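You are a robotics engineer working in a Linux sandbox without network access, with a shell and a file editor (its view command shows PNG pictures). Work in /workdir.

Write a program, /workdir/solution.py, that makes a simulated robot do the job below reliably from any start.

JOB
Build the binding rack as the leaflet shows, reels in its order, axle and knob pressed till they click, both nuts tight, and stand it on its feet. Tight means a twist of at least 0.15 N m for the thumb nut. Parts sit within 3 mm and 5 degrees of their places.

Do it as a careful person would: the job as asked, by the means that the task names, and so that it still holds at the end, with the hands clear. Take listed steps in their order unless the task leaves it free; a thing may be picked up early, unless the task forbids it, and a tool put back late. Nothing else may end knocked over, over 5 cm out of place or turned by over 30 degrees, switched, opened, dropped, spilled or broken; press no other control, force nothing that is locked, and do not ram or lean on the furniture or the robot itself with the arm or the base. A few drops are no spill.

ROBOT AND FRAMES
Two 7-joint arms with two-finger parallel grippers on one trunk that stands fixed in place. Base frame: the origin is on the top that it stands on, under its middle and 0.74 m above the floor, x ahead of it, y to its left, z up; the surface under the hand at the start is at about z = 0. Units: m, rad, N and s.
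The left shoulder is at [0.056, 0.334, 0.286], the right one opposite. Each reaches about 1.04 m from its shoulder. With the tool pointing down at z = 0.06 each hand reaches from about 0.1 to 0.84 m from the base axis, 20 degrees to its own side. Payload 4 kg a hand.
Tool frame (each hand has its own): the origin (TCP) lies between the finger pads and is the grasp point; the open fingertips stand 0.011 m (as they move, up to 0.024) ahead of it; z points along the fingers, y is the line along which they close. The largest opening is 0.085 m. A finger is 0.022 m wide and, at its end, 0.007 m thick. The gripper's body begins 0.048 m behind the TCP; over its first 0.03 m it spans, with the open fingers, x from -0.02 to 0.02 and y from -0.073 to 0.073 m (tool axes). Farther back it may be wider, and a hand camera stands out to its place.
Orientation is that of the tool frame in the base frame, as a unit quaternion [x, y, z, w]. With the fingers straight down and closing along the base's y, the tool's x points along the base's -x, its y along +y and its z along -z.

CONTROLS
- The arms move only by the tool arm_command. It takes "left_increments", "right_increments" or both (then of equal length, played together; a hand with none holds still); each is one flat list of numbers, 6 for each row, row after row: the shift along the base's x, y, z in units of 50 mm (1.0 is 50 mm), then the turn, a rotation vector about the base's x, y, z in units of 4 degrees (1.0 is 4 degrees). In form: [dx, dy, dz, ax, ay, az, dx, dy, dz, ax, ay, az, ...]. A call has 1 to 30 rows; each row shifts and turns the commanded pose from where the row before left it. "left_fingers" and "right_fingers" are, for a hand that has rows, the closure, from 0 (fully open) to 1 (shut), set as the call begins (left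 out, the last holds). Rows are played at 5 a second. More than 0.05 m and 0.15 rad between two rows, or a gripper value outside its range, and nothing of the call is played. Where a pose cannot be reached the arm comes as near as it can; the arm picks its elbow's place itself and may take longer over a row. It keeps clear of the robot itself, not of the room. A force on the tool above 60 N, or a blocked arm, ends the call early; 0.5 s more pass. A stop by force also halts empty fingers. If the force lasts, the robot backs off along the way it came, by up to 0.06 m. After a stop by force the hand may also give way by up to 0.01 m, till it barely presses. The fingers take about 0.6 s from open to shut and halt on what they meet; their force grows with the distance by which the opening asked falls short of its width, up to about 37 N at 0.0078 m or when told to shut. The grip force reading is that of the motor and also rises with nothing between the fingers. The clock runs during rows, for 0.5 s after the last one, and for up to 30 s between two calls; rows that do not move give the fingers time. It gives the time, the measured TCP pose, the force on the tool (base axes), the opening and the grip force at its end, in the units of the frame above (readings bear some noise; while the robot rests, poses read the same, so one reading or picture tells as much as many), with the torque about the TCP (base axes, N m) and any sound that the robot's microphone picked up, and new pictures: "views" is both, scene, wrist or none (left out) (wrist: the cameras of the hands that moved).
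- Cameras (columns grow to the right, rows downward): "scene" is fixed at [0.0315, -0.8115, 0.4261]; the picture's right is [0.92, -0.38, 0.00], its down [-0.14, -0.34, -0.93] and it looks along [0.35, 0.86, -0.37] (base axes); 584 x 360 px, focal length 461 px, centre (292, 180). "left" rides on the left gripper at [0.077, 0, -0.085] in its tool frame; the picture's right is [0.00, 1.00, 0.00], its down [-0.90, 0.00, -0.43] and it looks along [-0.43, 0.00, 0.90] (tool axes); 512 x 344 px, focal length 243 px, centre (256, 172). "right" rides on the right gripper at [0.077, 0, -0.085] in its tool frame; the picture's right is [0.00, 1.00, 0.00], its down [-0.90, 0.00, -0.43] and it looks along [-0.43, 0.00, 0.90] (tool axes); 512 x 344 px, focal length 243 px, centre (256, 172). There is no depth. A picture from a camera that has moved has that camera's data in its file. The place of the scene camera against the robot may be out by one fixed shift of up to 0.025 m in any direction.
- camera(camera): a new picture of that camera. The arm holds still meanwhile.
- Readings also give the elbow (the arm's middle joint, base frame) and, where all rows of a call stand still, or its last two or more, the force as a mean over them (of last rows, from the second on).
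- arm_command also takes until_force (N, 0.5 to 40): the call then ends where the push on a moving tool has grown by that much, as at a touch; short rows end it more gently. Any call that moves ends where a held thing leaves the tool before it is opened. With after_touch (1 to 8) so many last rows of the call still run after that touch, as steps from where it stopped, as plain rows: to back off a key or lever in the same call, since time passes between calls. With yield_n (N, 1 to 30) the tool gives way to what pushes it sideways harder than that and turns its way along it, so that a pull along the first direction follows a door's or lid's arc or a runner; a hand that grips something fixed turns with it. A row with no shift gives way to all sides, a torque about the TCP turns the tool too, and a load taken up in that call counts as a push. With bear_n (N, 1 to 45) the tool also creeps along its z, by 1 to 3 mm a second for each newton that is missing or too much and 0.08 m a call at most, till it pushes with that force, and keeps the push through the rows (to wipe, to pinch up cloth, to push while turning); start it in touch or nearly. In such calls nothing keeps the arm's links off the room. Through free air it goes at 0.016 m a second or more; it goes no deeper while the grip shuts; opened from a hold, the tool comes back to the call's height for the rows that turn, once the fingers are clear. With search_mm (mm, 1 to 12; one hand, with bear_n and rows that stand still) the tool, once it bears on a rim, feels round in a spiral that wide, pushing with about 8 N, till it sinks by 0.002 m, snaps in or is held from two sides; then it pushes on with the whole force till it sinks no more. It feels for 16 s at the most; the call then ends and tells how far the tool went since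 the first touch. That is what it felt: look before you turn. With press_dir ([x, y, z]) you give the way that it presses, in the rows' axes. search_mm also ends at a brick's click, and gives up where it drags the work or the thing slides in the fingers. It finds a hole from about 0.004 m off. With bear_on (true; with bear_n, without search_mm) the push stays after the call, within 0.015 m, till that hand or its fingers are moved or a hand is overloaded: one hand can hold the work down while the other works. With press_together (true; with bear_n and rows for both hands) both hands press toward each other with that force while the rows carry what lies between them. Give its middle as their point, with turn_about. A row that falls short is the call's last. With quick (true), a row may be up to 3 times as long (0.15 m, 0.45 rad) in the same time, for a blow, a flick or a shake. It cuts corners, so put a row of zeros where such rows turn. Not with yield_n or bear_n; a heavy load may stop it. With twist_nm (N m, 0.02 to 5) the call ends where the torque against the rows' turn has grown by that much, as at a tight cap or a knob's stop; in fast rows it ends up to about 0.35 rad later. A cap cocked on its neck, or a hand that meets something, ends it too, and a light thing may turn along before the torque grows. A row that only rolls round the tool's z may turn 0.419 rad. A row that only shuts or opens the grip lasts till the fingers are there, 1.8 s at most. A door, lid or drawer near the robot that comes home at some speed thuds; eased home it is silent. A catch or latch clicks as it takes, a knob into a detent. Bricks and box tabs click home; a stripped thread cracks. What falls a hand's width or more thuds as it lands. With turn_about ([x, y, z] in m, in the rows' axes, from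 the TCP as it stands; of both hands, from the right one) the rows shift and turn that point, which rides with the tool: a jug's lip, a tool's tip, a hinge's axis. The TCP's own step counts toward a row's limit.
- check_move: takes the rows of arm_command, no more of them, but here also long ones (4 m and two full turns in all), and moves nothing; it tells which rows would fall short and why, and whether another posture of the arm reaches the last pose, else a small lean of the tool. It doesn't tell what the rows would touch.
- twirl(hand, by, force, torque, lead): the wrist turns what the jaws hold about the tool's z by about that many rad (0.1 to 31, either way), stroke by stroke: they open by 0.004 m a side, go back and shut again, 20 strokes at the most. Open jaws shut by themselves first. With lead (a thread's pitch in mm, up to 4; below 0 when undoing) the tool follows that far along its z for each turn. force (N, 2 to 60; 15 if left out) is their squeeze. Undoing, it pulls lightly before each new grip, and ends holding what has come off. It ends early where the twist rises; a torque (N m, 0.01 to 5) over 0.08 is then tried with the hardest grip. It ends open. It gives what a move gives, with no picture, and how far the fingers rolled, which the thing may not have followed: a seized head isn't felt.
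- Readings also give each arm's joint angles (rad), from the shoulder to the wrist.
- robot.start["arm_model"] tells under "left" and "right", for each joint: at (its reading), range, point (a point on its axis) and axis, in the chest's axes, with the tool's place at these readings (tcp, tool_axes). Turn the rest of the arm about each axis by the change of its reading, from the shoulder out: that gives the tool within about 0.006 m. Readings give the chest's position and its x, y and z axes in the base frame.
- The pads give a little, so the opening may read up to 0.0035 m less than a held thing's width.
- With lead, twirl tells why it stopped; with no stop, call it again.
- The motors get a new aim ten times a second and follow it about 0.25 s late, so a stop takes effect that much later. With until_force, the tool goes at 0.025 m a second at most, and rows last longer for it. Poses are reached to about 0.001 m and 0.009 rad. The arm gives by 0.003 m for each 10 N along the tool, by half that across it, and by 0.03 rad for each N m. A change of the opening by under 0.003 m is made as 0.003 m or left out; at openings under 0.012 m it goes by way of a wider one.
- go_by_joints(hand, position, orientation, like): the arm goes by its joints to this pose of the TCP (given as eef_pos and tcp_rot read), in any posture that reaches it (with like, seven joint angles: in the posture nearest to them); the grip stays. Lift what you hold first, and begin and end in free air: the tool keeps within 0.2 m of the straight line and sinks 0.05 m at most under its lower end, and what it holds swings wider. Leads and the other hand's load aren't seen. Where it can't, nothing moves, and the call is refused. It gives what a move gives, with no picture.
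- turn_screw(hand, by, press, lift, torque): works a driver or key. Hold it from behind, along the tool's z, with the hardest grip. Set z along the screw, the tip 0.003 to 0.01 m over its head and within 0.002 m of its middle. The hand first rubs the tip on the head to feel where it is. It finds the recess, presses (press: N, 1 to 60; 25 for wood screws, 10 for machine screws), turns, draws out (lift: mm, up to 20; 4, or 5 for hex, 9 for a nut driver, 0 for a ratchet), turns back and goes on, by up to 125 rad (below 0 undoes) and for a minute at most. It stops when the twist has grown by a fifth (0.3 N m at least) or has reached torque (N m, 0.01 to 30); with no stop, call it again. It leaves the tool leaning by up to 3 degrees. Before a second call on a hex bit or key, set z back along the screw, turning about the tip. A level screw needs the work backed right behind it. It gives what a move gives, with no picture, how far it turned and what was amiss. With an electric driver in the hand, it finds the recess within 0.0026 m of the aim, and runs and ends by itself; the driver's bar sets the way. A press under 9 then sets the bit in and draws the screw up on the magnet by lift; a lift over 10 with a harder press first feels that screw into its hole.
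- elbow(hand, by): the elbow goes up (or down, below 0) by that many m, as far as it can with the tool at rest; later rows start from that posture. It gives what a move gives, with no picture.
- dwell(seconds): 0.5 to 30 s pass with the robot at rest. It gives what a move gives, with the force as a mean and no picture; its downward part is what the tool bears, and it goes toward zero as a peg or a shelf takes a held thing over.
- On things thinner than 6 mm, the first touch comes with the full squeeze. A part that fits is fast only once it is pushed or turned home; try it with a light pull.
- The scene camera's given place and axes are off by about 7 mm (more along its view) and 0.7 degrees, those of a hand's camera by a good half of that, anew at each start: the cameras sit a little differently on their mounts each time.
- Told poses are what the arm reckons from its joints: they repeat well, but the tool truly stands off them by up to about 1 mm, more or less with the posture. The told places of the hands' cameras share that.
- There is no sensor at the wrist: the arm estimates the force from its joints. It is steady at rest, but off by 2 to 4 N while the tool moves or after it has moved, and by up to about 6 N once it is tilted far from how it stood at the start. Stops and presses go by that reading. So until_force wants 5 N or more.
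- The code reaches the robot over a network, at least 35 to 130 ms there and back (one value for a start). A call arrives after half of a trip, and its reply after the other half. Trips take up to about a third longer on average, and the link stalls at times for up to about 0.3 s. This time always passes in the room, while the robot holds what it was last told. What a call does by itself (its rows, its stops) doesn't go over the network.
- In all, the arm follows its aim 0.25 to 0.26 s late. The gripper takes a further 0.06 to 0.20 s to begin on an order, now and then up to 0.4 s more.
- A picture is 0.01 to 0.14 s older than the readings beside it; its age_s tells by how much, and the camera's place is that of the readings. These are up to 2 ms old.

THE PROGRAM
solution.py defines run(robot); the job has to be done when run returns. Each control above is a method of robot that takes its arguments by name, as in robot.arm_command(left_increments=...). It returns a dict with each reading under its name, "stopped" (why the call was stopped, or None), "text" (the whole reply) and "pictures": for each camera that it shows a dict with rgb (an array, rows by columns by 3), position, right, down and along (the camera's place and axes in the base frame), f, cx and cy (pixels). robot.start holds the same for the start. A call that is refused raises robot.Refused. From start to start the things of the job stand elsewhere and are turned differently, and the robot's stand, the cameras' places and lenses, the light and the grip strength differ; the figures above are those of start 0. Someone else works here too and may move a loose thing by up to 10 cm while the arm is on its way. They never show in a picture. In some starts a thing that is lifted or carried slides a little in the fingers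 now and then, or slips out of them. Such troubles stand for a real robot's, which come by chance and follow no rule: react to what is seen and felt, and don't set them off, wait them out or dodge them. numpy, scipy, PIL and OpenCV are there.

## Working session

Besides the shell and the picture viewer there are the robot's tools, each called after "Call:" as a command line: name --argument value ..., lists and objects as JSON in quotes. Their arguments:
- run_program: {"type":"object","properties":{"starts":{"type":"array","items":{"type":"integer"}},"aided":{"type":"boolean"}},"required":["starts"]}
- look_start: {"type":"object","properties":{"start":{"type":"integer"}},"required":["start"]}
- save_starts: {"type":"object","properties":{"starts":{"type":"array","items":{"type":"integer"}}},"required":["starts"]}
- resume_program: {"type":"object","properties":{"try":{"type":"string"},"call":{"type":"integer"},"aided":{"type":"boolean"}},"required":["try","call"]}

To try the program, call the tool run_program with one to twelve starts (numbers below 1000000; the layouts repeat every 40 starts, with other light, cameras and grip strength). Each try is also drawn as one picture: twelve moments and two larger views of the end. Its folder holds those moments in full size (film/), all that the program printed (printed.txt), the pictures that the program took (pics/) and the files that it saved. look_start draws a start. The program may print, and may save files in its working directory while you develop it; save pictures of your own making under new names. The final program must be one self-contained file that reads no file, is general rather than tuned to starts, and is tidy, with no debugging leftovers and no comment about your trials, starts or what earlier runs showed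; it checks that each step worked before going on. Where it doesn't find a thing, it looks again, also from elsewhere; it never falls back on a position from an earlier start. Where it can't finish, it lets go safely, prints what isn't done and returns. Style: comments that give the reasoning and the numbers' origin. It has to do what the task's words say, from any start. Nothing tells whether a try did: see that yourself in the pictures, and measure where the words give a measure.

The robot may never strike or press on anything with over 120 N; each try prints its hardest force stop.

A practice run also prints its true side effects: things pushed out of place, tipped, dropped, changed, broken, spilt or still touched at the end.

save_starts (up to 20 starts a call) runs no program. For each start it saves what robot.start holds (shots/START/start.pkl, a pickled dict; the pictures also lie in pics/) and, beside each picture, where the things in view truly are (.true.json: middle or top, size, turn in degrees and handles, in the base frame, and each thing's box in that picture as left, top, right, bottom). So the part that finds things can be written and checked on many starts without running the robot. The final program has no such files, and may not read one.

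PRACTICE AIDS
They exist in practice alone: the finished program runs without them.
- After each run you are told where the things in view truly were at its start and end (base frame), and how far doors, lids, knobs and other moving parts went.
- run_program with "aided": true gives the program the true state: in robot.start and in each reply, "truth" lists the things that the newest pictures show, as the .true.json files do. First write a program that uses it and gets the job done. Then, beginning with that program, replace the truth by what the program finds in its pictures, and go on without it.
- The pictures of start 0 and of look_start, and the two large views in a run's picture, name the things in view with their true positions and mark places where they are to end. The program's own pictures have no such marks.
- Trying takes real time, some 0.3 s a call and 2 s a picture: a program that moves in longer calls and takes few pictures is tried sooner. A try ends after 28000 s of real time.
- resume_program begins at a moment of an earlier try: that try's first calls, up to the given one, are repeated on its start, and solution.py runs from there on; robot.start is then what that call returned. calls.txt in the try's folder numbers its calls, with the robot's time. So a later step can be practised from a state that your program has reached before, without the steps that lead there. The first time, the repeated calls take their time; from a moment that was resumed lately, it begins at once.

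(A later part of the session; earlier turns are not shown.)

```bash
cd /workdir && cat src/i_handle.py
```

```text
# ----------------------------------------------------------------------- taking and placing
# How far above a thing's underside the fingertips end. The axle is held so deep that the
# palm is right over its end, and can push it.
GRIP_LOW = {'spacer': 0.0018, 'reel': 0.005, 'sleeve': 0.060, 'nut': 0.003, 'knob': 0.005,
            'axle': 0.143, 'frame': 0.0025, 'cheek': 0.0025}
# Leans of the hand in degrees, first the usual ones. At 38 the wrist clears the shaft while
# the camera, underneath, still clears the bench. Below 0 the camera is on top.
USUAL_LEANS = {'axle': (0,), 'cheek': (0, 25, -25), 'nut': (0, 38), 'knob': (0, 38)}
MORE_LEANS = (48, 28, 18, 9, -12, -25, -40, -60)
SPARE_OPENING = 0.014
TOUCH = 7.0      # N; the force reading is off by up to 4 N while the arm moves


class Grip:
    """One way for the fingers to hold a thing: the tool's pose in the thing's own frame.

    The upright through point runs through the middle of the pads' square ends.
    """

    def __init__(self, kind, lean, point=(0, 0, 0), side=0, width=None, low=None):
        self.lean, self.width = np.radians(lean), width or 2 * TURNED[kind][0]
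        R = tool_axes(np.radians(side), self.lean)
        height = (low or GRIP_LOW[kind]) + FINGER_HALF * (np.cos(self.lean) + abs(np.sin(self.lean)))
        self.pose = Pose(point + height * Z - R[:, 2] * (finger_reach(self.width) - FINGER_HALF), R)
        self.opening = self.width + SPARE_OPENING


def grips(thing, leans):
    """Round parts are taken across; the cheek across its stem, or across one end of its bar."""
    if thing.kind == 'cheek':
        stem = [((0, -0.035, 0), side, 2 * STEM_HALF) for side in (90, -90)]
        bar = [((x, RODS[0, 1], 0), side, BAR_TOP - FOOT) for x in (-0.038, 0.038) for side in (0, 180)]
        return [Grip('cheek', lean, *place) for lean in leans for place in stem + bar]
    if not thing.fallen:
        return [Grip(thing.kind, lean) for lean in leans]
    # On a fallen part the pads' corners (16 mm from their middle) have to stay off the bench.
    # That leaves a flat ring little pad, unless they reach past its underside.
    point = max(0, 0.0172 - TURNED[thing.kind][0]) * X
    low = {'spacer': -0.003, 'nut': -0.002, 'knob': 0.001, 'axle': 0.1}.get(thing.kind)
    return [Grip(thing.kind, lean, point, low=low) for lean in leans if lean > 30]


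def spins(kind):
    """The turns about its axis that leave a thing as it is."""
    return [lying(0 * Z, yaw) for yaw in np.radians(np.arange(0, 360, 15) if kind in TURNED else [0])]


def backward(tool):
    """The level part of the way from the fingers to the wrist."""
    return flat(-tool.R[:, 2])


class Place:
    """Where a part is to go: a seat on a carrier, or (None) a pose on the bench.

    rise is how far over that seat it meets the shaft or hole that it goes onto. It is
    there once it has come down to within slack of the seat.
    """

    def __init__(self, carrier, seat, rise=0.0, slack=0.008):
        self.carrier, self.seat, self.rise, self.slack = carrier, seat, rise, slack

    @property
    def pose(self):
        return self.carrier.pose @ self.seat if self.carrier else self.seat


class Handler(Lookout):
    """Takes parts up and puts them down, looking before each touch."""

    def take_ways(self, hand, thing, grip):
        """Ways through a pose to look from, one just over the thing, and the grip."""
        alike = spins(thing.kind)
        if thing.fallen:
            alike = [Pose()] + [Pose(thing.height * Z, turn(X, np.pi))] * (thing.kind != 'axle')
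        options = []
        for spin in alike:
            at = thing.pose @ spin @ grip.pose
            near = at.raised(0.045)
            options.append((0, [near.moved(0.085 * Z + 0.05 * backward(at)), near, at], grip))
            if thing.carrier is None and at.R[2, 2] > -0.9:
                # Under something, or close by it, the hand comes in at a slant.
                near = at.moved(0.012 * Z)
                options.append((0.6, [near.moved(-0.12 * at.R[:, 2]), near, at], grip))
        return self.ways(hand, options, opening=grip.opening, load=(thing, grip.pose.inverse()),
                         mate=thing.carrier, others=self.at_home(other(hand)))

    def put_ways(self, hand, thing, hold, opening, place):
        """Ways through a pose to look from, one over the place, and the place itself."""
        options = []
        for spin in spins(thing.kind):
            at = place.pose @ spin @ hold.inverse()
            near = at.raised(place.rise + 0.012)
            for cost, back in ((0, 0.12), (0.5, 0.03)):
                options.append((cost, [near.moved(0.025 * Z + back * backward(at)), near, at], None))
        return self.ways(hand, options, opening=opening, load=(thing, hold), mate=place.carrier,
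                         others=self.at_home(other(hand)))

    def leads_to(self, way):
        """Whether a path leads to the start of a way, with both arms setting out from home."""
        room = self.room(way.hand, way.tag.opening, others=self.at_home(other(way.hand)) + (0, 0, 0, 0.02))
        return room.path(self.homes[way.hand].q, way.q) is not None

    def plans(self, parts, place):
        """Yield (part, way to take it) for grips that also serve at the place, the best first."""
        for leans in (USUAL_LEANS.get(parts[0].kind, (38, 0)), MORE_LEANS):
            ranked, puts = [], {}
            for hand, part in itertools.product(HANDS, parts):
                for k, grip in enumerate(grips(part, leans)):
                    key = hand, k, part.fallen
                    if key not in puts:
                        puts[key] = self.put_ways(hand, part, grip.pose.inverse(), grip.opening, place)
                    ranked += [(puts[key][0].cost + way.cost + abs(grip.lean) + part.fallen + 0.3 * rank, part, way)
                               for rank, way in enumerate(puts[key] and self.take_ways(hand, part, grip)[:3])]
            for _, part, way in sorted(ranked, key=lambda entry: entry[0])[:8]:
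                if self.leads_to(way):
                    yield part, way

    def approach(self, way):
        """Bring an empty hand to the start of a way, with the other one out of the way; False if it cannot."""
        self.go_home(other(way.hand))
        self.set_opening(way.hand, way.tag.opening)
        if self.travel(way.hand, way.q):
            return True
        self.go_home(way.hand)
        return self.travel(way.hand, way.q)

    def fetch(self, plans):
        """Take a part by the first plan that the arm can follow; gives the hand, or None."""
        for part, way in plans:
            if self.approach(way):
                self.take(part, way)
                return way.hand
        return None

    def take(self, thing, way):
        hand, grip, expected = way.hand, way.tag, thing.pose
        self.way_out[hand] = grip.opening, way.poses[1].p[2], way.poses[0]
        for stage in (1, 2):
            self.measure(self.look(hand), thing)
            if thing.pose.distance(expected)[0] > 0.012:
                raise Trouble(f'the {thing.name} has been moved')
            # A round part that stands has no heading of its own to follow.
            pose = thing.pose if thing.fallen or thing.kind in BOARDS else Pose(thing.pose.p, expected.R)
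            _, near, at = (pose @ expected.inverse() @ planned for planned in way.poses)
            self.move(hand, near if stage == 1 else at.raised(0.012))
        if self.move(hand, at, step=0.004, touch=TOUCH + 3):
            thing.lost = True
            raise Trouble(f'the fingers met something at the {thing.name}')
        self.settle(hand, at)
        self.close_on(hand, thing, grip)
        thing.put_on(None, at @ grip.pose.inverse())
        self.held[hand], self.hold[hand] = thing, self.pose(hand).inverse() @ thing.pose
        self.withdraw(hand)

    def close_on(self, hand, thing, grip):
        self.set_opening(hand, 0)
        thing.gripped = self.opening(hand)
        if not -0.004 < thing.gripped - grip.width < 0.003:
            thing.lost = True
            raise Trouble(f'the fingers did not close on the {thing.name}')

    def tool_for(self, hand, target):
        """The tool's pose, nearest to how it stands, that has the held thing at a target."""
        thing = self.held[hand]
        R = swing(thing.pose.R[:, 2], target.R[:, 2]) @ thing.pose.R if thing.kind in TURNED else target.R
        return Pose(target.p, R) @ self.hold[hand].inverse()

    def bring(self, hand, place):
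        """Carry the held part to where it can be lowered onto a place, and measure both."""
        thing = self.held[hand]
        opening = thing.gripped + SPARE_OPENING
        self.go_home(other(hand))
        for _ in range(3):
            hold, target = self.hold[hand], place.pose
            way = self.reach(self.put_ways(hand, thing, hold, opening, place))
            if not way:
                raise Trouble(f'no free way leads to the place for the {thing.name}')
            view = self.look(hand)
            self.measure_hold(view, hand)
            if place.carrier:
                self.measure(view, place.carrier)
            # The way holds good for small changes only.
            changes = np.array([hold.distance(self.hold[hand]), target.distance(place.pose)])
            if (changes < (0.005, 0.06)).all():
                break
        self.way_out[hand] = opening, way.poses[1].p[2], way.poses[0]

    def lower(self, hand, place):
        """Lower the held part onto a place until it rests there, feeling for the way in."""
        self.bring(hand, place)
        thing, target = self.held[hand], place.pose
        at = self.tool_for(hand, target)
        self.move(hand, at.raised(place.rise + 0.012))
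        self.settle(hand, at.raised(place.rise + 0.005), self.hold[hand].p)
        for _ in range(6):
            down = thing.pose.p[2] - target.p[2] + 0.008
            if not self.move(hand, self.pose(hand).raised(-down), step=0.005, touch=TOUCH):
                raise Trouble(f'nothing was felt under the {thing.name}')
            short = thing.pose.p[2] - target.p[2]
            if short < place.slack:
                return
            if not place.rise or short > place.rise + 0.01 or not self.feel_in(hand, short > place.rise - 0.006):
                break
        raise Trouble(f'the {thing.name} does not go onto its place')

    def feel_in(self, hand, on_top):
        """Hop the held part about on the rim that stopped it; tells whether it sank in.

        The doubt about the hole is a cloud of guesses. A miss discounts those near it, and
        the next hop aims where most are left. On top of a shaft, aims were off by 1.2 mm
        along the camera's heading and 0.6 mm across it, and a hole takes from 0.8 mm off.
        Farther down, at the shoulder under a rod's thread, there is less of both.
        """
        thing = self.held[hand]
        rim, yaw = thing.middle, thing.pose.yaw
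        # The cheek's turn counts by how far it moves its holes.
        lever = RODS[1, 0] if thing.kind == 'cheek' else 0.0
        spread, catch = ((0.0016, 0.001, 0.013 * lever), 0.0008) if on_top else ((0.0007, 0.0007, 0.008 * lever), 0.0005)
        guesses = lying(0 * Z, self.pose(hand).yaw).at(np.random.default_rng(0).normal(size=(1500, 3)) * spread)
        near, odds = np.linalg.norm(guesses[:, None] - guesses, axis=2) < catch, np.ones(len(guesses))
        for hop in range(24):
            here = flat(thing.middle - rim) + wrap(thing.pose.yaw - yaw) * lever * Z
            odds[np.linalg.norm(guesses - here, axis=1) < catch] *= 0.1
            change = guesses[(near @ odds).argmax()] - here
            spin = change[2] / lever * Z if lever else 0 * Z
            shift = flat(change) + np.cross(spin, self.pose(hand).p - thing.middle)
            # Aiming 2.5 mm under the rim presses on it with some 6 N.
            rows = np.outer([0.004 if hop else 0.0015, 0.002, 0, -0.004, -0.002, 0], [0, 0, 1, 0, 0, 0])
            rows[1] += [*shift, *spin]
            stopped = self.rows(hand, rows)
            self.check_hold(hand)
            if stopped or thing.middle[2] < rim[2] - 0.0014:
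                return not stopped
        return False

    def let_go(self, hand, place):
        thing = self.held[hand]
        self.held[hand] = None
        thing.put_on(place.carrier, place.seat)
        self.heard.clear()
        self.withdraw(hand)
        if 'thud' in self.heard:
            thing.lost = True
            raise Trouble(f'the {thing.name} fell when it was let go')

    def free_poses(self, thing):
        """Empty places for a thing in the part of the bench that is easy to work on, the best first."""
        others = np.vstack([self.fixtures, spheres_of(
            t for t in self.things if t is not thing and t.carrier is not thing and not t.lost)])
        others = others[others[:, 2] < TIP_Z + 0.05]
        yaws = np.radians(np.arange(0, 360, 45)) if thing.kind in BOARDS else [0]
        middle, own = flat(thing.pose.local(thing.middle)), own_balls(thing.kind)[::3]
        ranked = []
        for spot, yaw in itertools.product(plane_grid(np.arange(0.2, 0.5, 0.04),
                                                      np.arange(-0.3, 0.4, 0.05)).reshape(-1, 3), yaws):
            pose = lying(spot, yaw) @ Pose(-middle)
            apart = np.linalg.norm(pose.at(own[:, :3])[:, None, :2] - others[:, :2], axis=2)
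            gap = min((apart - own[:, 3:] - others[:, 3]).min(), (self.corner - spot[:2]).min() - 0.1)
            if gap > 0.015:
                # Room round it counts most; the frame should not be moved far either.
                effort = np.dot(thing.pose.distance(pose), (1, 0.04)) * (thing.kind == 'frame')
                ranked.append((np.linalg.norm(spot - (0.33, 0.03, 0)) - 3 * min(gap, 0.09) + effort, pose))
        poses = []
        for _, pose in sorted(ranked, key=lambda entry: entry[0]):
            if all(np.dot(pose.distance(better), (1, 0.1)) > 0.06 for better in poses):
                poses.append(pose)
        return poses

    def put_down(self, hand):
        """Get rid of the held part: back into the holder, or onto a free spot."""
        thing, holder = self.held[hand], self.all('holder')[0]
        places = [Place(holder, seat, AXLE_STUB if kind == 'axle' else PEG_TOP - HOLDER_H, 0.006)
                  for kind, seat in HOLDER_SEATS if kind == thing.kind
                  and all(rider.seat.distance(seat)[0] > 0.01 for rider in holder.riders)]
        places += [Place(None, pose) for pose in self.free_poses(thing)[:20] if thing.kind != 'axle']
        for place in places:
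            if self.put_ways(hand, thing, self.hold[hand], thing.gripped + SPARE_OPENING, place):
                self.lower(hand, place)
                return self.let_go(hand, place)
        raise Trouble(f'there is no place to put the {thing.name} down')
```

```bash
cd /workdir && cat src/j_rack.py src/k_job.py
```

```text
# ------------------------------------------------------------------- handling the rack itself
# Seats on the frame. The axle's collar ends 3 mm over the board; a spacer and a reel add 40 mm.
AXLE_SEAT = Pose((BOARD - AXLE_STUB) * Z)
SPACER_SEATS = [Pose((BOARD + COLLAR_H + 0.04 * k) * Z) for k in range(5)]
REEL_SEATS = [seat.raised(TURNED['spacer'][1]) for seat in SPACER_SEATS[:4]]
SLEEVE_SEATS = [Pose(rod + (BOARD + k * TURNED['sleeve'][1]) * Z) for k in (0, 1) for rod in RODS]
CHEEK_SEAT = Pose((BOARD + 2 * TURNED['sleeve'][1]) * Z)
NUT_SEATS = [Pose(rod + CHEEK_SEAT.p + BOARD * Z) for rod in RODS]
KNOB_SEAT = CHEEK_SEAT.raised(BOARD)
NUT_TURNS = 6    # from where its thread catches down to the cheek: 6 mm at a pitch of 1 mm
TWIST = 0.25     # N m; the job asks for 0.15, and the torque reading is unsure by 0.1


def side_grips(kind, point, headings, leans, **options):
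    """Grips on the rack by a hand that leans over to one of these headings (degrees)."""
    return [Grip(kind, lean, point, toward + 180 * (lean < 0), **options) for toward in headings for lean in leans]


# Grips in the frame's own axes. A reel is held from the stem's side, a sleeve from outside.
REEL_GRIPS = [grip for seat in REEL_SEATS[1:3]
              for grip in side_grips('reel', seat.p, range(0, 181, 20), (55, 68, -55, -68), low=0.001)]
SLEEVE_GRIPS = [side_grips('sleeve', rod + 0.05 * Z, range(first, first + 161, 20), (55, 68, -55, -68), low=0.01)
                for rod, first in zip(RODS, (130, -110))]
BAR_GRIPS = [grip for sign in (-1, 1) for grip in side_grips(
    'frame', (0.06 * sign, RODS[0, 1], 0), [90 - 90 * sign], (38, 48, -62), width=BAR_TOP - FOOT)]
STEM_GRIPS = [grip for y in (-0.035, -0.01) for grip in side_grips(
    'frame', y * Y, [90], (0, 20, 40, -1, -20, -40, -60), width=2 * STEM_HALF)]
ROD_GRIPS = [Grip('rod', lean, rod, side, low=low) for rod in RODS for side in range(0, 360, 30)
             for lean, low in ((0, 0.165), (38, 0.10))]
NUT_GRIP = Grip('nut', 0)
# The finished rack hangs level from the middle of its end cheek.
TOP_GRIPS = [Grip('cheek', lean, CHEEK_SEAT.p - 0.035 * Y, side, 2 * STEM_HALF)
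             for lean in (0, 20, -20) for side in (90, -90)]


def tipped(pose, degrees):
    """The rack's pose when it is tipped over its feet's edge; at 90 it stands on them."""
    return pose @ Pose(FOOT * Y, turn(X, np.radians(degrees))) @ Pose(-FOOT * Y)


class RackHandler(Handler):
    """Holds, shifts and tips the frame with all that is on it, and turns the nuts."""

    @property
    def frame(self):
        return self.all('frame')[0]

    def route_ways(self, hand, grips, route):
        """Ways that come straight in to a grip, take the frame through some poses, and go out again."""
        options = []
        for grip in grips:
            out = grip.pose @ Pose(-0.11 * Z)
            options.append((0, [route[0] @ out] + [pose @ grip.pose for pose in route] + [route[-1] @ out], grip))
        room = dict(opening=grips[0].opening, others=self.at_home(other(hand)))
        clear = self.room(hand, **room).line_clearance(*sample_lines([poses[:2] for _, poses, _ in options]))
        return self.ways(hand, [option for option, gap in zip(options, clear) if gap > 0],
                         without=self.frame, **room)

    def moves(self, grips, route, limit=np.inf):
        """The best ways of either hand, up to a cost, to take the frame along a route if nothing stands on that."""
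        others = [self.fixtures, spheres_of(t for t in self.things if self.frame not in (t, t.carrier))]
        for a, b in zip(route, route[1:]):
            for share in np.linspace(0, 1, 2 + int(np.dot(a.distance(b), (1, 0.15)) / 0.02))[1:]:
                with supposing(self.frame, a.toward(b, share)):
                    places = spheres_of([self.frame])[:, :2]
                    if room_taken(self.frame, others, 0.002) or (places > self.corner - 0.02).any() \
                            or (places < self.corner - (BENCH_DEPTH, BENCH_WIDTH) + 0.05).any():
                        return []
        ways = [way for hand in HANDS for way in self.route_ways(hand, grips, route) if way.cost < limit]
        return list(itertools.islice(filter(self.leads_to, sorted(ways, key=lambda way: way.cost)[:6]), 2))

    def reach_round(self, way):
        """From the start of a way, measure the rack and put the open fingers round it."""
        hand, grip, expected = way.hand, way.tag, self.frame.pose
        self.measure(self.look(hand), self.frame)
        if np.dot(self.frame.pose.distance(expected), (1, 0.1)) > 0.012:
            raise Trouble('the frame has been moved')
        at = self.frame.pose @ grip.pose
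        self.way_out[hand] = grip.opening, 0, at @ Pose(-0.11 * Z)
        self.move(hand, at @ Pose(-0.06 * Z))
        if self.move(hand, at, step=0.005, touch=TOUCH + 3):
            self.frame.lost = True
            raise Trouble('the fingers met something at the frame')
        self.settle(hand, at)

    def move_rack(self, ways):
        """Take the frame along its route by the best way that a path leads to; False if none."""
        way = next(filter(self.approach, ways), None)
        if not way:
            return False
        hand, grip = way.hand, way.tag
        self.reach_round(way)
        self.close_on(hand, self.frame, grip)
        self.held[hand], self.hold[hand] = self.frame, grip.pose.inverse()
        # The rack's small correction since the planning applies to its whole route.
        correction = self.pose(hand) @ way.poses[1].inverse()
        correction = lying(flat(correction.p), correction.yaw)
        try:
            for pose in way.poses[2:-2]:
                self.move(hand, correction @ pose, step=0.01)
            self.move(hand, (correction @ way.poses[-2]).raised(0.002), step=0.01)
            self.move(hand, self.pose(hand).raised(-0.006), step=0.002, touch=TOUCH + 3)
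        except Trouble:
            self.frame.lost = True
            raise
        finally:
            self.held[hand] = None
            self.way_out[hand] = grip.opening, 0, self.pose(hand) @ Pose(-0.11 * Z)
        self.frame.pose = correction @ way.poses[-2] @ grip.pose.inverse()
        self.withdraw(hand)
        self.measure(self.look(hand), self.frame)
        return True

    def shifts(self, pose):
        """Ways to bring the lying frame to a pose.

        Bare or finished it is carried just over the bench or what lies on that, so that a
        slip does no harm. With loose parts on it, it is slid.
        """
        start, riders = self.frame.pose, self.frame.riders
        carries = [] if riders else itertools.product((STEM_GRIPS, ROD_GRIPS), (0.006, 0.04))
        for grips, lift in [(TOP_GRIPS, 0.006)] if riders and riders[-1].kind == 'knob' else carries:
            route = [start] + [start.toward(pose, share).raised(lift) for share in (0, 0.5, 1)] + [pose]
            if ways := self.moves(grips, route):
                return ways
        return self.moves(BAR_GRIPS, [start, pose])

    def tippings(self, limit):
        return self.moves(REEL_GRIPS, [tipped(self.frame.pose, degrees) for degrees in range(0, 91, 15)], limit)

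    def screw_plans(self, nut):
        """(cost, way to hold the rack, ways to turn the nut with the other hand), the best first.

        On its own the rack turns along before a nut is tight. A hold on a reel or on the
        other rod keeps it back. A stroke of three quarters of a turn is best: what the nut
        sits off the pads' middle then lies across them, and the next grip takes it out.
        """
        plans, options = [], []
        for stroke, spin in itertools.product((4.5, 3.0, 1.5), spins('nut')[::2]):
            at = nut.pose @ spin @ NUT_GRIP.pose
            rolled = [at @ lying(0 * Z, stroke * k / 3) for k in range(4)]
            options.append((0.5 * (4.5 - stroke), [at.raised(0.05)] + rolled, stroke))
        far_rod = int(np.linalg.norm(nut.seat.p[:2] - RODS[:, :2], axis=1).argmax())
        for hand in HANDS:
            holds = [way for grips in (REEL_GRIPS, SLEEVE_GRIPS[far_rod])
                     for way in self.route_ways(hand, grips, [self.frame.pose])]
            tried = []
            for hold in sorted(holds, key=lambda way: way.cost):
                if len(tried) < 5 and all(np.linalg.norm(hold.poses[0].p - p) > 0.06 for p in tried):
                    tried.append(hold.poses[0].p)
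                    body = self.arms[hand].body(hold.q_end, hold.tag.opening) + [0, 0, 0, 0.01]
                    turns = self.ways(other(hand), options, opening=NUT_GRIP.opening, mate=self.frame, others=body)
                    plans += [(hold.cost + way.cost, hold, turns) for way in turns[:1]]
        return sorted(plans, key=lambda plan: plan[0])

    def screw(self, nut, plans):
        """Turn a nut down and tighten it by the best plan that paths lead to; False if none."""
        for _, hold, turns in plans[:4]:
            if not self.approach(hold):
                continue
            self.reach_round(hold)
            hand = other(hold.hand)
            self.set_opening(hand, NUT_GRIP.opening)
            way = self.reach(turns)
            if way:
                self.measure(self.look(hand), self.frame)
                at = Pose(nut.pose.at(NUT_GRIP.pose.p), way.poses[1].R)
                self.way_out[hand] = NUT_GRIP.opening, way.poses[0].p[2], way.poses[0]
                if self.move(hand, at, step=0.005, touch=TOUCH + 3):
                    raise Trouble('the fingers met something at the nut')
                self.turn_tight(hand, nut, at, way.tag, hold)
                self.withdraw(hand)
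                self.go_home(hand)
            self.withdraw(hold.hand)
            if way:
                return True
        return False

    def turn_tight(self, hand, nut, at, stroke, hold):
        """Spin a nut down and tighten it, in strokes that begin at the pose at.

        While it runs freely the other hand stays open, so that the rack can centre itself
        under the turning fingers. The nut is tight once it has resisted twice, the second
        time from a fresh grip and so slowly that the torque reading cannot lag.
        """
        resisted = False
        while not resisted and nut.turned + stroke < (NUT_TURNS - 0.2) * 2 * np.pi:
            resisted = self.stroke(hand, nut, at, stroke, 0.4)
        self.close_on(hold.hand, self.frame, hold.tag)
        while not (self.stroke(hand, nut, at, min(stroke, 2.8), 0.1) and self.stroke(hand, nut, at, 0.8, 0.04)):
            if nut.turned > (NUT_TURNS + 3) * 2 * np.pi:
                nut.lost = True
                raise Trouble('the nut turns and turns without getting tight')
        if nut.turned < (NUT_TURNS - 1.5) * 2 * np.pi:
            raise Trouble('the nut sticks before it is down')

    def stroke(self, hand, nut, at, angle, step):
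        """Grip a nut, turn it in rows of step, let go and roll back; tells whether it resisted."""
        self.settle(hand, at)
        self.close_on(hand, nut, NUT_GRIP)
        # A light push makes the thread catch, and leaves room for the nut's way down.
        self.rows(hand, [[0, 0, -0.0015, 0, 0, 0]])
        stopped = self.roll(hand, angle, step, twist_nm=TWIST)
        rolled = (at.yaw - self.pose(hand).yaw + 0.1) % (2 * np.pi) - 0.1
        nut.turned += rolled
        self.set_opening(hand, NUT_GRIP.opening)
        self.roll(hand, -rolled)
        if stopped and 'torque' not in stopped:
            raise Trouble(f'the {hand} hand was {stopped}')
        return bool(stopped)


# ---------------------------------------------------------------------------------- the job
STACK = [('spacer', SPACER_SEATS[0])] + [
    step for k in range(4) for step in (('reel', REEL_SEATS[k]), ('spacer', SPACER_SEATS[k + 1]))]
STEPS = ([('axle', AXLE_SEAT)] + STACK + [('sleeve', seat) for seat in SLEEVE_SEATS]
         + [('cheek', CHEEK_SEAT)] + [('nut', seat) for seat in NUT_SEATS] + [('knob', KNOB_SEAT)])
THREAD = 0.019           # length of a rod's thread, at whose end a part can rest on the shank
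# How far over its seat a part may stop and be let go. A nut sinks 6 mm before its thread
# catches. The cheek has to be past the rods' shoulders, 8 mm over its seat.
SLACK = {'axle': 0.008, 'cheek': 0.004, 'nut': 0.0095, 'knob': 0.007}
# Where else over its seat a part can come to rest on its shaft.
PERCHES = {'nut': (0.003, 0.0065), 'knob': (0.002,), 'axle': (0.003,)}
TRIES = 8
EASY = 1.5               # a way that costs more comes close to things or to the joints' ends


class Job(RackHandler):
    def __init__(self, robot):
        super().__init__(robot)
        self.done = 0            # steps of STEPS that are finished
        self.fast = set()        # parts that have clicked home or are tight

    def place_for(self, step):
        kind, seat = STEPS[step]
        return Place(self.frame, seat, AXLE_STUB if kind == 'axle' else TIP_Z - seat.p[2], SLACK.get(kind, 0.008))

    def parts_for(self, step):
        kind, seat = STEPS[step]
        colour = self.order[REEL_SEATS.index(seat)] if kind == 'reel' else None
        return [part for part in self.all(kind) if part.colour == colour and part not in self.frame.riders[:step]]

    def find_lost(self):
        """Find what is astray. A part may have slid down its shaft or back into the holder."""
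        for thing in sorted((t for t in self.things if t.lost), key=lambda t: t.carrier is not None):
            places = [(thing.carrier, thing.seat)] if thing.carrier or thing.pose.p[2] < 0.002 else []
            if thing is self.frame:
                pose = thing.pose
                degrees = np.degrees(np.arccos(np.clip(pose.R[2, 2], -1, 1)))
                places = [(None, tipped(pose, end - degrees)) for end in (0, 90)]
                places = [(None, p.raised(z - p.p[2])) for (_, p), z in zip(places, (0, -FOOT))]
            elif thing.kind in TURNED or thing.kind == 'cheek':
                seats = [(self.all('holder')[0], seat) for kind, seat in HOLDER_SEATS if kind == thing.kind]
                if self.done < len(STEPS) and thing in self.parts_for(self.done):
                    seat = STEPS[self.done][1]
                    seats += [(self.frame, seat.raised(dz)) for dz in (0, *PERCHES.get(thing.kind, ()))]
                    if thing.kind in ('sleeve', 'cheek'):
                        seats += [(self.frame, Pose(flat(seat.p) + (TIP_Z - THREAD) * Z))]
                places += [(carrier, seat) for carrier, seat in seats
                           if np.hypot(*(carrier.pose.at(seat.p) - thing.pose.p)[:2]) < 0.02]
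            self.find(thing, places)

    def relocate(self, thing, poses, wanted):
        """Move a thing to the first of these poses that it can get to and where wanted() holds."""
        for pose in poses:
            place = Place(None, pose)
            if thing is self.frame:
                ways = self.shifts(pose)
            else:
                ways = list(itertools.islice(self.plans([thing], place), 2))
            with supposing(thing, pose):
                if not (ways and wanted()):
                    continue
            if thing is self.frame:
                if self.move_rack(ways):
                    return True
            elif hand := self.fetch(ways):
                self.lower(hand, place)
                self.let_go(hand, place)
                return True
        return False

    def make_room(self, wanted, things):
        """Move one of these things, or of their neighbours, to where wanted() holds.

        If no single move does that, a neighbour is cleared away to give the next try more room.
        """
        neighbours = self.neighbours(things)
        for thing in things[:1] + neighbours + things[1:]:
            if thing in neighbours:
                with supposing(thing, Pose((-2, 0, 0))):
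                    if not wanted():
                        continue
            if self.relocate(thing, self.free_poses(thing)[:60 if thing.kind in BOARDS else 6], wanted):
                return
        for thing in neighbours:
            away = [pose for pose in self.free_poses(thing)
                    if all(np.linalg.norm(pose.p - near.middle) > 0.25 for near in things)]
            if self.relocate(thing, away[:6], lambda: True):
                return
        raise NoRoom(f'the hands cannot get at the {things[0].name} as they need to')

    def workable(self):
        """Whether, with the frame where it is, a hand gets to each seat and to both nuts with ease."""
        before = [(thing, thing.carrier, thing.seat) for thing in self.things if thing.carrier is not self.frame]
        try:
            for step in range(self.done, len(STEPS)):
                place, part = self.place_for(step), self.parts_for(step)[0]
                part.put_on(self.frame, place.seat)
                if part.kind == 'nut':
                    costs = (cost - 1 for cost, *_ in self.screw_plans(part))
                else:
                    costs = (way.cost for grip in grips(part, USUAL_LEANS.get(part.kind, (38, 0))) for hand in HANDS
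                             for way in self.put_ways(hand, part, grip.pose.inverse(), grip.opening, place))
                if not any(cost < EASY for cost in costs):
                    return False
            return True
        finally:
            for thing, carrier, seat in before:
                thing.put_on(carrier, seat)

    def neighbours(self, things):
        """The loose things near these, the nearest first."""
        loose = {t: min(np.linalg.norm(flat(t.middle - thing.middle)) for thing in things) for t in self.things
                 if t.carrier is None and t.kind not in ('leaflet', 'holder', 'axle') and t not in things}
        return sorted((t for t in loose if loose[t] < 0.3), key=loose.get)

    def install(self):
        """Put the next part on."""
        place, parts = self.place_for(self.done), self.parts_for(self.done)
        if any(part.carrier is self.frame and part.seat.distance(place.seat)[0] < place.slack for part in parts):
            return
        hand = next((hand for hand in HANDS if self.held[hand] in parts), None)
        for _ in range(5):
            hand = hand or self.fetch(self.plans(parts, place))
            if hand:
                part = self.held[hand]
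                part.turned = 0.0
                self.lower(hand, place)
                if part.kind in ('axle', 'knob') and self.press(hand):
                    self.fast.add(part)
                return self.let_go(hand, place)
            self.make_room(lambda: any(self.plans(parts, place)),
                           [part for part in parts if part.carrier is None][:1] + [self.frame])
        raise Trouble(f'the {parts[0].name} cannot be taken as its seat requires')

    def press_home(self, part):
        """Press on a part's top with shut fingertips till it clicks."""
        top = part.pose.at((0, 0, part.height)) + (finger_reach(0) + 0.025) * Z
        ways = []
        for hand in HANDS:
            poses = [Pose(top, tool_axes(side)) for side in np.radians(np.arange(0, 360, 30))]
            ways += self.ways(hand, [(0, [pose.raised(0.03), pose.raised(-0.025)], None) for pose in poses],
                              opening=0.0, mate=self.frame, others=self.at_home(other(hand)))
        for way in sorted(ways, key=lambda way: way.cost)[:6]:
            hand = way.hand
            self.go_home(other(hand))
            if self.reach([way]):
                self.measure(self.look(hand), self.frame)
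                self.set_opening(hand, 0)
                self.way_out[hand] = 0, way.poses[0].p[2], way.poses[0]
                self.settle(hand, Pose(flat(part.pose.p) + top[2] * Z, way.poses[0].R))
                self.heard.clear()
                touched = self.move(hand, self.pose(hand).raised(-0.032), step=0.004, touch=TOUCH)
                if not (touched and (self.clicked() or self.press(hand))):
                    raise Trouble(f'the {part.name} did not click')
                self.withdraw(hand)
                return
        raise Trouble(f'no free way leads to the top of the {part.name}')

    def tighten(self, nut):
        for _ in range(3):
            if self.screw(nut, self.screw_plans(nut)):
                return
            self.make_room(lambda: self.screw_plans(nut), [self.frame])
        raise Trouble('the hands find no room to tighten a nut')

    def step(self):
        """Put the next part on, and make it fast if it is one of those."""
        self.install()
        part = self.frame.riders[self.done]
        if part not in self.fast and part.kind in ('axle', 'knob', 'nut'):
            (self.tighten if part.kind == 'nut' else self.press_home)(part)
            self.fast.add(part)
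        self.done += 1

    def stand_up(self):
        """Tip the rack onto its feet, first turning it to where an arm can do that with ease."""
        for limit in EASY * np.array([1, 1.5, 2, 3]):
            if self.frame.fallen or self.move_rack(self.tippings(limit)):
                return
            with contextlib.suppress(NoRoom):
                self.make_room(lambda: self.tippings(limit), [self.frame])
        raise Trouble('the hands find no room to stand the rack up')

    def clear_away(self):
        """Bring both hands out of close quarters, the higher one first."""
        for hand in sorted(HANDS, key=lambda hand: -self.pose(hand).p[2]):
            self.withdraw(hand)

    def persist(self, task):
        """Do a task; after each mishap sort things out and go at it again."""
        for attempt in range(TRIES):
            try:
                self.clear_away()
                self.find_lost()
                # A part that has twice failed to go on is gripped anew.
                wanted = self.parts_for(self.done) if self.done < len(STEPS) and attempt % 3 < 2 else []
                for hand in HANDS:
                    if self.held[hand] and self.held[hand] not in wanted:
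                        self.put_down(hand)
                return task()
            except (Trouble, self.robot.Refused) as mishap:
                print('Mishap:', mishap)
        raise Trouble('that did not get better with more tries')

    def prepare(self):
        """While the frame is bare and easy to carry, move it if it lies badly for the work to come."""
        for _ in range(4):
            if self.workable():
                return
            with contextlib.suppress(NoRoom):
                self.make_room(self.workable, [self.frame])

    def build(self):
        self.persist(self.prepare)
        while self.done < len(STEPS):
            self.persist(self.step)
        self.persist(self.stand_up)

    def park(self):
        """Put down what the hands still hold and take them out of the way, as far as that works."""
        for action, hand in itertools.product((self.withdraw, self.put_down, self.go_home), HANDS):
            if self.homes and (self.held[hand] or action != self.put_down):
                with contextlib.suppress(Trouble, self.robot.Refused):
                    action(hand)


def run(robot):
    job = Job(robot)
    try:
        job.survey()
        job.build()
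    except (Trouble, robot.Refused) as mishap:
        left = [kind for kind, _ in STEPS[job.done:]]
        print(f'Stopped: {mishap}. Not done:', ', '.join(left + ['standing the rack up']))
    else:
        print('The rack is built and stands on its feet.')
    job.park()
```

```bash
cd /workdir && cat exp/dev.py off.py mock.py tmp/dry.py tmp/ed.py resume.sh build.sh py summ.py; ls exp tmp runs | head -150
```

```text
# ---- development harness
import pickle as _pk, time as _tm
np.set_printoptions(precision=4, suppress=True, linewidth=170)
_LOG=open('dev.txt','w'); _VIEWS=open('views.pkl','wb'); _N=[0]; _T0=_tm.time()
_print=print
def dbg(*a): _print(*a,file=_LOG,flush=True)
_call=Hands.call
def _call2(self,control,**k):
    _N[0]+=1
    try: st=_call(self,control,**k)
    except Exception as e: dbg(_N[0],'REFUSED',control,e); raise
    h=k.get('hand') or ('left' if 'left_increments' in k else 'right'); o=self.reading
    ex=[l[:150] for l in o['text'].split('\n') if not l.startswith(('left_','right_','chest','t:','left joints','right joints'))]
    n=len(k.get(h+'_increments',[]))//6
    ex=[e for e in ex if e]
    if n==1 and len(k)==1 and not ex: return st
    dbg(' ',_N[0],'t%.0f'%o['t'],'r%.0f'%(_tm.time()-_T0),control[:5],h[0],n or '',{a:(round(b,2) if isinstance(b,float) else b) for a,b in k.items() if a not in('hand','position','orientation','like') and 'incr' not in a} or '',np.array(o[h+'_eef_pos']),'F',np.array(o[h+'_ft_force']),'w',o[h+'_gripper_width'],('dq %.2f'%np.abs(np.array(k['like'])-self.joints(h)).max()) if 'like' in k else '',ex or '')
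    return st
Hands.call=_call2
_K={'frame':'rack frame','spacer':'spacer ring','reel':'binding reel','sleeve':'rail sleeve','cheek':'end cheek','axle':'reel axle','nut':'thumb nut','knob':'axle knob','holder':'rail holder'}
def _mid(t): return t.pose.at((0,-0.033,0.1075)) if t.kind=='frame' else t.middle
_vinit=View.__init__
def _vinit2(self,picture,mount,tool,opening,parts):
    _vinit(self,picture,mount,tool,opening,parts)
    import sys; f=sys._getframe(1); st=[]
    while f and len(st)<5: st.append(f.f_code.co_name); f=f.f_back
    hand=sys._getframe(1).f_locals.get('hand'); H=sys._getframe(1).f_locals.get('self')
    things=[(t.kind,t.name,t.pose.p,t.pose.R,t.lost) for t in getattr(H,'things',[])]
    self.n=_N[0]
    for tr in (getattr(getattr(H,'robot',None),'_truth',None) or []) if things else []:
        c=[t for t in H.things if _K.get(t.kind)==tr['name'] and t.kind!='holder']
        if c:
            e,t=min(((_mid(t)-tr['centre'],t) for t in c),key=lambda x:np.linalg.norm(x[0]))
            if np.linalg.norm(e)>(0.004 if t in H.held.values() else 0.008): dbg('    OFF v%d'%_N[0],tr['name'],tr['centre'],'tilt',tr['tilt'],'nearest',t.name,(e*1000).round(0),'held' if t in H.held.values() else '','lost' if any(t.lost for t in c) else '')
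    _pk.dump(dict(n=_N[0],hand=hand,stack=st,picture=picture,mount=mount.copy(),p=tool.p,R=tool.R,opening=opening,parts=parts,things=things,truth=getattr(getattr(H,'robot',None),'_truth',None)),_VIEWS); _VIEWS.flush()
View.__init__=_vinit2
class _Robot:
    def __init__(s,r): s._r=r; s._truth=r.start.get('truth')
    def __getattr__(s,a): return getattr(s._r,a)
    def camera(s,**k):
        _N[0]+=1; o=s._r.camera(**k); s._truth=o.get('truth'); return o
    def check_move(s,**k):
        _N[0]+=1; return s._r.check_move(**k)
def _true(H,thing):
    K={'frame':'rack frame','spacer':'spacer ring','reel':'binding reel','sleeve':'rail sleeve','cheek':'end cheek','axle':'reel axle','nut':'thumb nut','knob':'axle knob','holder':'rail holder'}
    m=_mid(thing)
    c=[t for t in getattr(H.robot,'_truth',None) or [] if t['name']==K[thing.kind]]
    if not c: return ''
    t=min(c,key=lambda t:np.linalg.norm(t['centre']-m))
    return 'est-true %s tilt %s'%(((m-t['centre'])*1000).round(1),t.get('tilt'))+(' dyaw %.1f'%np.degrees(wrap(thing.pose.yaw-np.radians(t['yaw']))) if thing.kind in BOARDS else '')
_last=[]
_fit=fit
def fit(*a,**k):
    _last.append(_fit(*a,**k)); return _last[-1]
def _wrap(name,get):
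    f=getattr(Lookout,name)
    def g(self,view,x,*a,**k):
        t=get(self,x); p=t.pose; _last.clear(); r='LOST'
        try: r=f(self,view,x,*a,**k); return r
        finally: dbg('   ',name,'v%d'%view.n,t.name,r,' '.join('%d/%.2f'%l[0] for l in _last),'moved',((t.middle-(p@t.pose.inverse()).at(t.middle))*1000).round(1),'turn',np.degrees(to_rotvec(t.pose.R@p.R.T)).round(1),_true(self,t))
    setattr(Lookout,name,g)
_wrap('measure',lambda s,x:x); _wrap('measure_hold',lambda s,x:s.held[x])
def _trace(cls,name,before=None,after=None):
    f=getattr(cls,name)
    def g(self,*a,**k):
        if before: dbg('==',name,*before(self,*a,**k))
        c=_tm.process_time(); r=f(self,*a,**k)
        if after: dbg('   ',name,'->',*after(self,r,*a,**k),'cpu %.0f'%(_tm.process_time()-c))
        return r
    setattr(cls,name,g)
_trace(Handler,'take',lambda s,t,w:(t.name,t.pose.p,w.hand,'lean %.0f'%np.degrees(w.tag.lean),'side %.0f'%np.degrees(heading(w.poses[-1].R[:,0])),'cost %.2f'%w.cost))
_trace(Handler,'feel_in',lambda s,h,top:('SHORT',s.held[h].name,s.held[h].pose.p,top),lambda s,r,h,top:(r,s.held[h].pose.p))
_trace(Handler,'lower',None,lambda s,r,h,pl:(s.held[h].name,'off seat',((s.held[h].pose.p-pl.pose.p)*1000).round(1)))
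_trace(Handler,'put_down',lambda s,h:(h,s.held[h].name))
_trace(Lookout,'find',lambda s,t,pl:(t.name,t.pose.p,len(pl)),lambda s,r,t,pl:(t.pose.p,'fallen' if t.fallen else '',t.carrier and t.carrier.name,_true(s,t)))
_trace(RackHandler,'reach_round',lambda s,w:(w.hand,'lean %.0f'%np.degrees(w.tag.lean),w.tag.pose.p,'cost %.2f'%w.cost,'route',len(w.poses),'frame',s.frame.pose.p,'yaw %.0f'%np.degrees(s.frame.pose.yaw)))
_trace(Job,'make_room',lambda s,w,th:([t.name for t in th],),lambda s,r,w,th:())
_trace(RackHandler,'stroke',None,lambda s,r,h,n,*a:(r,'turns %.2f'%(n.turned/2/np.pi)))
_trace(RackHandler,'screw_plans',None,lambda s,r,n:([(round(c,2),h.hand,t[0].tag) for c,h,t in r[:4]],))
def print(*a): _print(*a); dbg('PRINT',*a)
import io as _io, base64 as _b64, zlib as _zl, types as _ty, traceback as _tb
class _P(_pk.Pickler):
    def persistent_id(s,o):
        if isinstance(o,Pose):
            for k,(_,seat) in enumerate(STEPS):
                if o is seat: return 'STEP%d'%k
        if isinstance(o,(type,_ty.FunctionType)) and globals().get(o.__name__) is o and o.__module__==Pose.__module__: return o.__name__
class _U(_pk.Unpickler):
    def persistent_load(s,n): return STEPS[int(n[4:])][1] if n.startswith('STEP') else globals()[n]
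def ckpt(job,label='',**extra):
    d={k:v for k,v in job.__dict__.items() if k not in('robot',)}
    d['reading']={k:v for k,v in job.reading.items() if k not in('pictures','truth')}
    with open('ck_%d.pkl'%_N[0],'wb') as f: _P(f).dump((d,extra))
    dbg('## ckpt',_N[0],label)
def _ck(cls,name):
    if not hasattr(cls,name): return
    f=getattr(cls,name)
    def g(self,*a,**k):
        ckpt(self,name+' %d'%self.done); return f(self,*a,**k)
    setattr(cls,name,g)
for _n in ('step','lower','tighten','stand_up','press_home','find_lost_'): _ck(Job,_n)
_STATE=None
def experiment(job,extra): job.build()
_run=run
def run(robot):
    _pk.dump({k:v for k,v in robot.start.items() if k!='pictures'},open('start.pkl','wb'))
    try:
        if _STATE:
            d,extra=_U(_io.BytesIO(_zl.decompress(_b64.b64decode(_STATE[1])))).load(); _N[0]=_STATE[0]
            job=Job.__new__(Job); job.__dict__.update(d); job.robot=_Robot(robot)
            if not hasattr(job,'done'):
                job.done=len(job.frame.riders); job.fast=set(job.frame.riders[:1]); job.way_out=dict.fromkeys(HANDS)
                for k,r in enumerate(job.frame.riders): r.seat=STEPS[k][1]
            for t in job.things: t.__dict__.setdefault('turned',0.0)
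            experiment(job,extra)
        else: _run(_Robot(robot))
    except Exception: dbg(_tb.format_exc(limit=-3)); print('EXC',_tb.format_exc().splitlines()[-1])
    finally: dbg('real %.0f s, cpu %.0f s'%(_tm.time()-_T0,_tm.process_time()))
import sys; sys.path.insert(0,'/workdir')
from tools import *
from lib import *
import lib, time
np.set_printoptions(precision=4,suppress=True,linewidth=170)
def views_of(d, calibrated=False):
    mounts={h:np.zeros(6) for h in HANDS}; V=[]
    D=dumps(d+'/views.pkl')
    for i,r in enumerate(D):
        h=r['hand'] or HANDS[i%2]
        v=View(r['picture'],r['mount'] if calibrated else mounts[h],Pose(r['p'],r['R']),r['opening'],r['parts']); v.hand=h; v.rec=r; V.append(v)
    return V,mounts
SURV={int(d.split('start')[1]):d for d in sorted(glob.glob('/workdir/runs/009_*')+glob.glob('/workdir/runs/010_*'))}
KIND={'rack frame':'frame','spacer ring':'spacer','binding reel':'reel','rail sleeve':'sleeve','end cheek':'cheek','reel axle':'axle','thumb nut':'nut','axle knob':'knob'}
def true_things(tr):
    T=[]
    for t in tr:
        k=KIND.get(t['name'])
        if not k: continue
        P=lying([*t['centre'][:2],t['foot_top_z'][0]],np.radians(t['yaw']))
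        if k in('frame','cheek'): P=P@Pose((0,0.033,0))
        T.append(Thing(k,P))
    return T
def draw(v,things,k=3,crop=None,scene=None):
    im=cv2.resize(v.rgb,None,fx=k,fy=k,interpolation=cv2.INTER_CUBIC)
    for t in things:
        if t.kind=='leaflet': p=t.balls()[:,:3]; s=v.sees(p)
        else:
            p=t.outline(v.camera.p)[0]
            s=v.sees(p,np.vstack([o.balls() for o in (scene or things) if o is not t and o is not t.carrier]+[np.zeros((0,4))]))
        for u,ok in zip((v.project(p)+0.5)*k-0.5,s):
            if abs(u).max()<5000: cv2.circle(im,(int(round(u[0])),int(round(u[1]))),1,(0,255,0) if ok else (255,0,0),-1)
    return im
import mock
def world(s,cls):
    c,T=pickle.load(open('/workdir/tmp/worlds.pkl','rb'))[s]
    J=cls(mock.Mock(lib,s)); J.corner=c; J.floor=0.0
    J.things=[Thing(k,Pose(p,R),col) for k,col,p,R in T]
    h=J.all('holder')[0]
    for t in J.all('axle')+J.all('sleeve'): t.put_on(h,h.pose.inverse()@t.pose)
    J.order=list(REEL_HUES)
    J.find_homes()
    return J
import io
class _U(pickle.Unpickler):
    def persistent_load(s,n): return STEPS[int(n[4:])][1] if n.startswith("STEP") else getattr(lib,n)
def job_at(run,n):
    d,extra=_U(open('/workdir/runs/%s/ck_%d.pkl'%(run,n),'rb')).load()
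    J=Job.__new__(Job); J.__dict__.update(d); s=int(run.split('start')[1])
    M=mock.Mock(lib,s%40); M.arms=J.arms; M.o=dict(J.reading); M.q={h:J.joints(h) for h in HANDS}; M.o['stopped']=None; M.o['text']=''; J.robot=M
    return J,extra
def random_world(seed,cls):
    W=pickle.load(open('/workdir/tmp/worlds.pkl','rb')); rng=np.random.default_rng(seed); S=sorted(W)
    s=S[rng.integers(len(S))]; J=world(s,cls); F=J.fixtures[J.fixtures[:,2]<0.06]
    def gap(a,B):
        A=a.balls(); return (np.linalg.norm(A[:,None,:2]-B[:,:2],axis=2)-A[:,3:]-B[:,3]).min()
    placed=J.all('leaflet')
    for kind in ('holder','frame','cheek','reel','spacer','nut','knob'):
        pool=[(np.append(c,0)-Thing(k,Pose(p,R)).middle,Pose(p,R).yaw) for c,T in W.values() for k,col,p,R in T if k==kind]
        for t in J.all(kind):
            for n in range(10000):
                d,yaw=pool[rng.integers(len(pool))]
                xy=J.corner-d[:2]+rng.normal(0,0.015 if kind=='holder' else 0.04+n*1e-4,2)
                t.pose=lying(0*Z,yaw if kind=='holder' else rng.uniform(0,7)); t.pose=t.pose.moved(flat(np.append(xy,0)-t.middle))
                b=t.balls()[:,:2]
                if gap(t,spheres_of(placed))>0.02 and gap(t,F)>0.012 and (b<J.corner-0.04).all() and (b>J.corner-(0.74,1.08)).all(): break
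            placed.append(t)
    return J
_world=world
def world(s,cls,_r=[0]):
    if s<1000: return _world(s,cls)
    return random_world(s,cls)
"""Kinematic stand-in for the robot, for dry runs of the planner."""
import sys, numpy as np, pickle, os
sys.path.insert(0,'/workdir')
from tools import load
from scipy.spatial.transform import Rotation
class Mock:
    class Refused(Exception): pass
    def __init__(s,S,n):
        s.S=S; s.start=load(n); s.arms={h:S.Arm(s.start,h) for h in S.HANDS}; s.o=dict(s.start); s.o['text']=''
        s.q={h:np.array(s.start[h+'_joint angles']) for h in S.HANDS}
    def rd(s):
        s.o=dict(s.o)
        for h in s.q:
            _,_,p,R=s.arms[h].forward(s.q[h]); s.o[h+'_eef_pos']=list(p.round(4)); s.o[h+'_tcp_rot']=Rotation.from_matrix(R).as_quat(); s.o[h+'_joint angles']=s.q[h]
        return s.o
    def go_by_joints(s,hand,position,orientation,like):
        s.o['t']+=0.8+np.abs(s.q[hand]-like).max()/0.35; s.q[hand]=np.array(like); return s.rd()
    def arm_command(s,**k):
        for h in s.q:
            if h+'_fingers' in k: s.o[h+'_gripper_width']=0.085*(1-k[h+'_fingers'])
            _,_,p,R=s.arms[h].forward(s.q[h])
            for r in np.reshape(k.get(h+'_increments',[]),(-1,6)):
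                p=p+r[:3]*0.05; R=Rotation.from_rotvec(r[3:]*np.radians(4)).as_matrix()@R; s.o['t']+=0.2
                s.q[h]=s.arms[h].follow(s.q[h][None],p[None],R[None])[0][0]
        return s.rd()
    def camera(s,camera): return {'pictures':s.start['pictures']}
from off import *
import sys
class Dry(Job):
    log=[]
    def look(s,h): return None
    def measure(s,v,t): return True
    def measure_hold(s,v,h): pass
    def call(s,c,**k):
        s.reading=getattr(s.robot,c)(**k)
        for h,t in s.held.items():
            if t is not None: t.pose=s.pose(h)@s.hold[h]
        return None
    def close_on(s,h,t,g): s.set_opening(h,g.width); t.gripped=g.width
    def move(s,h,goal,step=0.02,touch=None):
        if touch and s.held[h] is not None and s.held[h].kind=='frame': goal=goal.raised(0.004)
        super().move(h,goal,step); 
        q=s.joints(h)
        if not s.arms[h].within(q*0.98): s.log.append('LIMIT %s'%q.round(2))
        return False
    def lower(s,h,pl):
        s.bring(h,pl); s.move(h,s.tool_for(h,pl.pose).raised(pl.rise+0.012)); s.move(h,s.tool_for(h,pl.pose))
    def press(s,h): return True
    def press_home(s,p): pass
    def turn_tight(s,h,n,at,stroke,hold): s.log.append('turn %s %.1f'%(h[0],stroke))
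    def take(s,t,w): s.log.append('%s:%s%.0f/%.1f'%(t.kind[:2],w.hand[0],np.degrees(w.tag.lean),w.cost)); super().take(t,w)
    def reach_round(s,w): s.log.append('RACK:%s%.0f/%.1f[%d]@%.2f,%.2f,%.0f'%(w.hand[0],np.degrees(w.tag.lean),w.cost,len(w.poses),*s.frame.pose.p[:2],np.degrees(s.frame.pose.yaw))); super().reach_round(w)
    def make_room(s,w,th):
        c=time.process_time(); s.log.append('ROOM(%s'%th[0].name)
        try: super().make_room(w,th)
        finally: s.log.append('%.0fs)'%(time.process_time()-c))
    def persist(s,task):
        s.clear_away(); task()
if __name__=='__main__':
  for s in map(int,sys.argv[1:]):
    J=world(s,Dry); J.log=[]; c=time.process_time()
    try: J.build(); r='OK'
    except Trouble as e: r='FAIL %s'%e
    print(s,r,'cpu %.0f t %.0f'%(time.process_time()-c,J.reading['t']),' '.join(J.log),flush=True)
def rep(f,a,b):
    s=open('/workdir/src/'+f).read(); assert s.count(a)==1,(f,a,s.count(a)); open('/workdir/src/'+f,'w').write(s.replace(a,b))
def between(f,a,b,new):
    s=open('/workdir/src/'+f).read(); i=s.index(a); j=s.index(b,i) if b else len(s); open('/workdir/src/'+f,'w').write(s[:i]+new+s[j:])
#!/bin/bash
# usage: resume.sh RUN CALL [experiment.py]
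python - "$1" "$2" <<'P' > tmp/state.py
import sys,zlib,base64
print('_STATE=(%s,%r)'%(sys.argv[2],base64.b64encode(zlib.compress(open('runs/%s/ck_%s.pkl'%(sys.argv[1],sys.argv[2]),'rb').read()))))
P
./build.sh exp/dev.py tmp/state.py $3
#!/bin/bash
# build.sh [extra files]: library + extras -> solution.py ; library alone -> lib.py
cd /workdir; cat src/*.py > lib.py; cat lib.py "$@" > solution.py
#!/bin/bash
cd /workdir; PYTHONPATH=/workdir:$PYTHONPATH OMP_NUM_THREADS=1 OPENBLAS_NUM_THREADS=1 exec python "$@"
import sys,glob,re
for d in sorted(glob.glob('/workdir/runs/%s_*'%sys.argv[1])):
    L=open(d+'/dev.txt').read().splitlines(); out=[]
    for l in L:
        if l.startswith('== take'):
            m=re.match(r'== take (.*?) \[.*\] (\w)\w+ lean (\S+)',l); out.append(' %s:%s%s'%(m[1].replace(' reel',''),m[2],'' if m[3] in('0','38') else '/'+m[3]))
        elif l.startswith('SHORT'): out.append('.')
        elif 'measure' in l and ' False ' in l: out.append('<%s F v%s>'%(l.split()[0][7:],l.split()[1][1:]))
        elif 'REFUSED' in l: out.append('<ref>')
        elif 'thud' in l: out.append('<thud %s>'%l.split()[0])
        elif l.startswith(('!!','press')): out.append(' {'+l.strip('! ')[:90]+'}')
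        elif l.startswith(('<run','real')) or 'Error' in l[:20]: out.append(' | '+l[:110])
    print(d.split('/')[-1],''.join(out))
exp:
base.py
cal.py
dev.py
e1.py
e2.py
e20.py
e21.py
e22.py
e3.py
e30.py
e4.py
e5.py
e6.py
kin.py
nut.py
x.py
x1.py

runs:
002_start1
004_start0
005_start0
006_start0
007_start0
008_start0
009_start0
009_start10
010_start1
010_start12
010_start13
010_start14
010_start17
010_start2
010_start22
010_start3
010_start4
010_start6
010_start7
010_start9
011_start0
012_start0
013_start0
014_start0
015_start0
016_start0
017_start0
017_start1
017_start14
017_start2
017_start3
017_start4
018_start2
019_start2
020_start2
021_start2
022_start2
023_start2
024_start2
025_start1
025_start10
025_start11
025_start12
025_start14
025_start3
025_start4
025_start5
025_start6
025_start7
025_start8
025_start9
026_start0
026_start1
026_start11
026_start12
026_start14
026_start2
026_start3
026_start5
026_start6
026_start7
026_start8
026_start9
027_start8

tmp:
a.png
a1.py
a2.py
a3.py
a4.py
a5.py
a6.py
a7.py
b.png
col.pkl
col.py
d1.txt
d2.txt
dry.py
e1.py
e_fit1.py
ed.py
f1.py
f2.py
f3.py
g1.py
g2.py
holdev.py
holds.pkl
holds.py
k1.py
k2.py
lf.py
m
nz.py
r8.py
s0.png
s10.png
sc0.png
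sc12.png
state.py
t1.py
t2.py
t3.py
t30.py
t4.py
t5.py
t6.py
t7.py
t8.py
tip.py
tq.py
tq2.py
v.py
w.py
worlds.pkl
```

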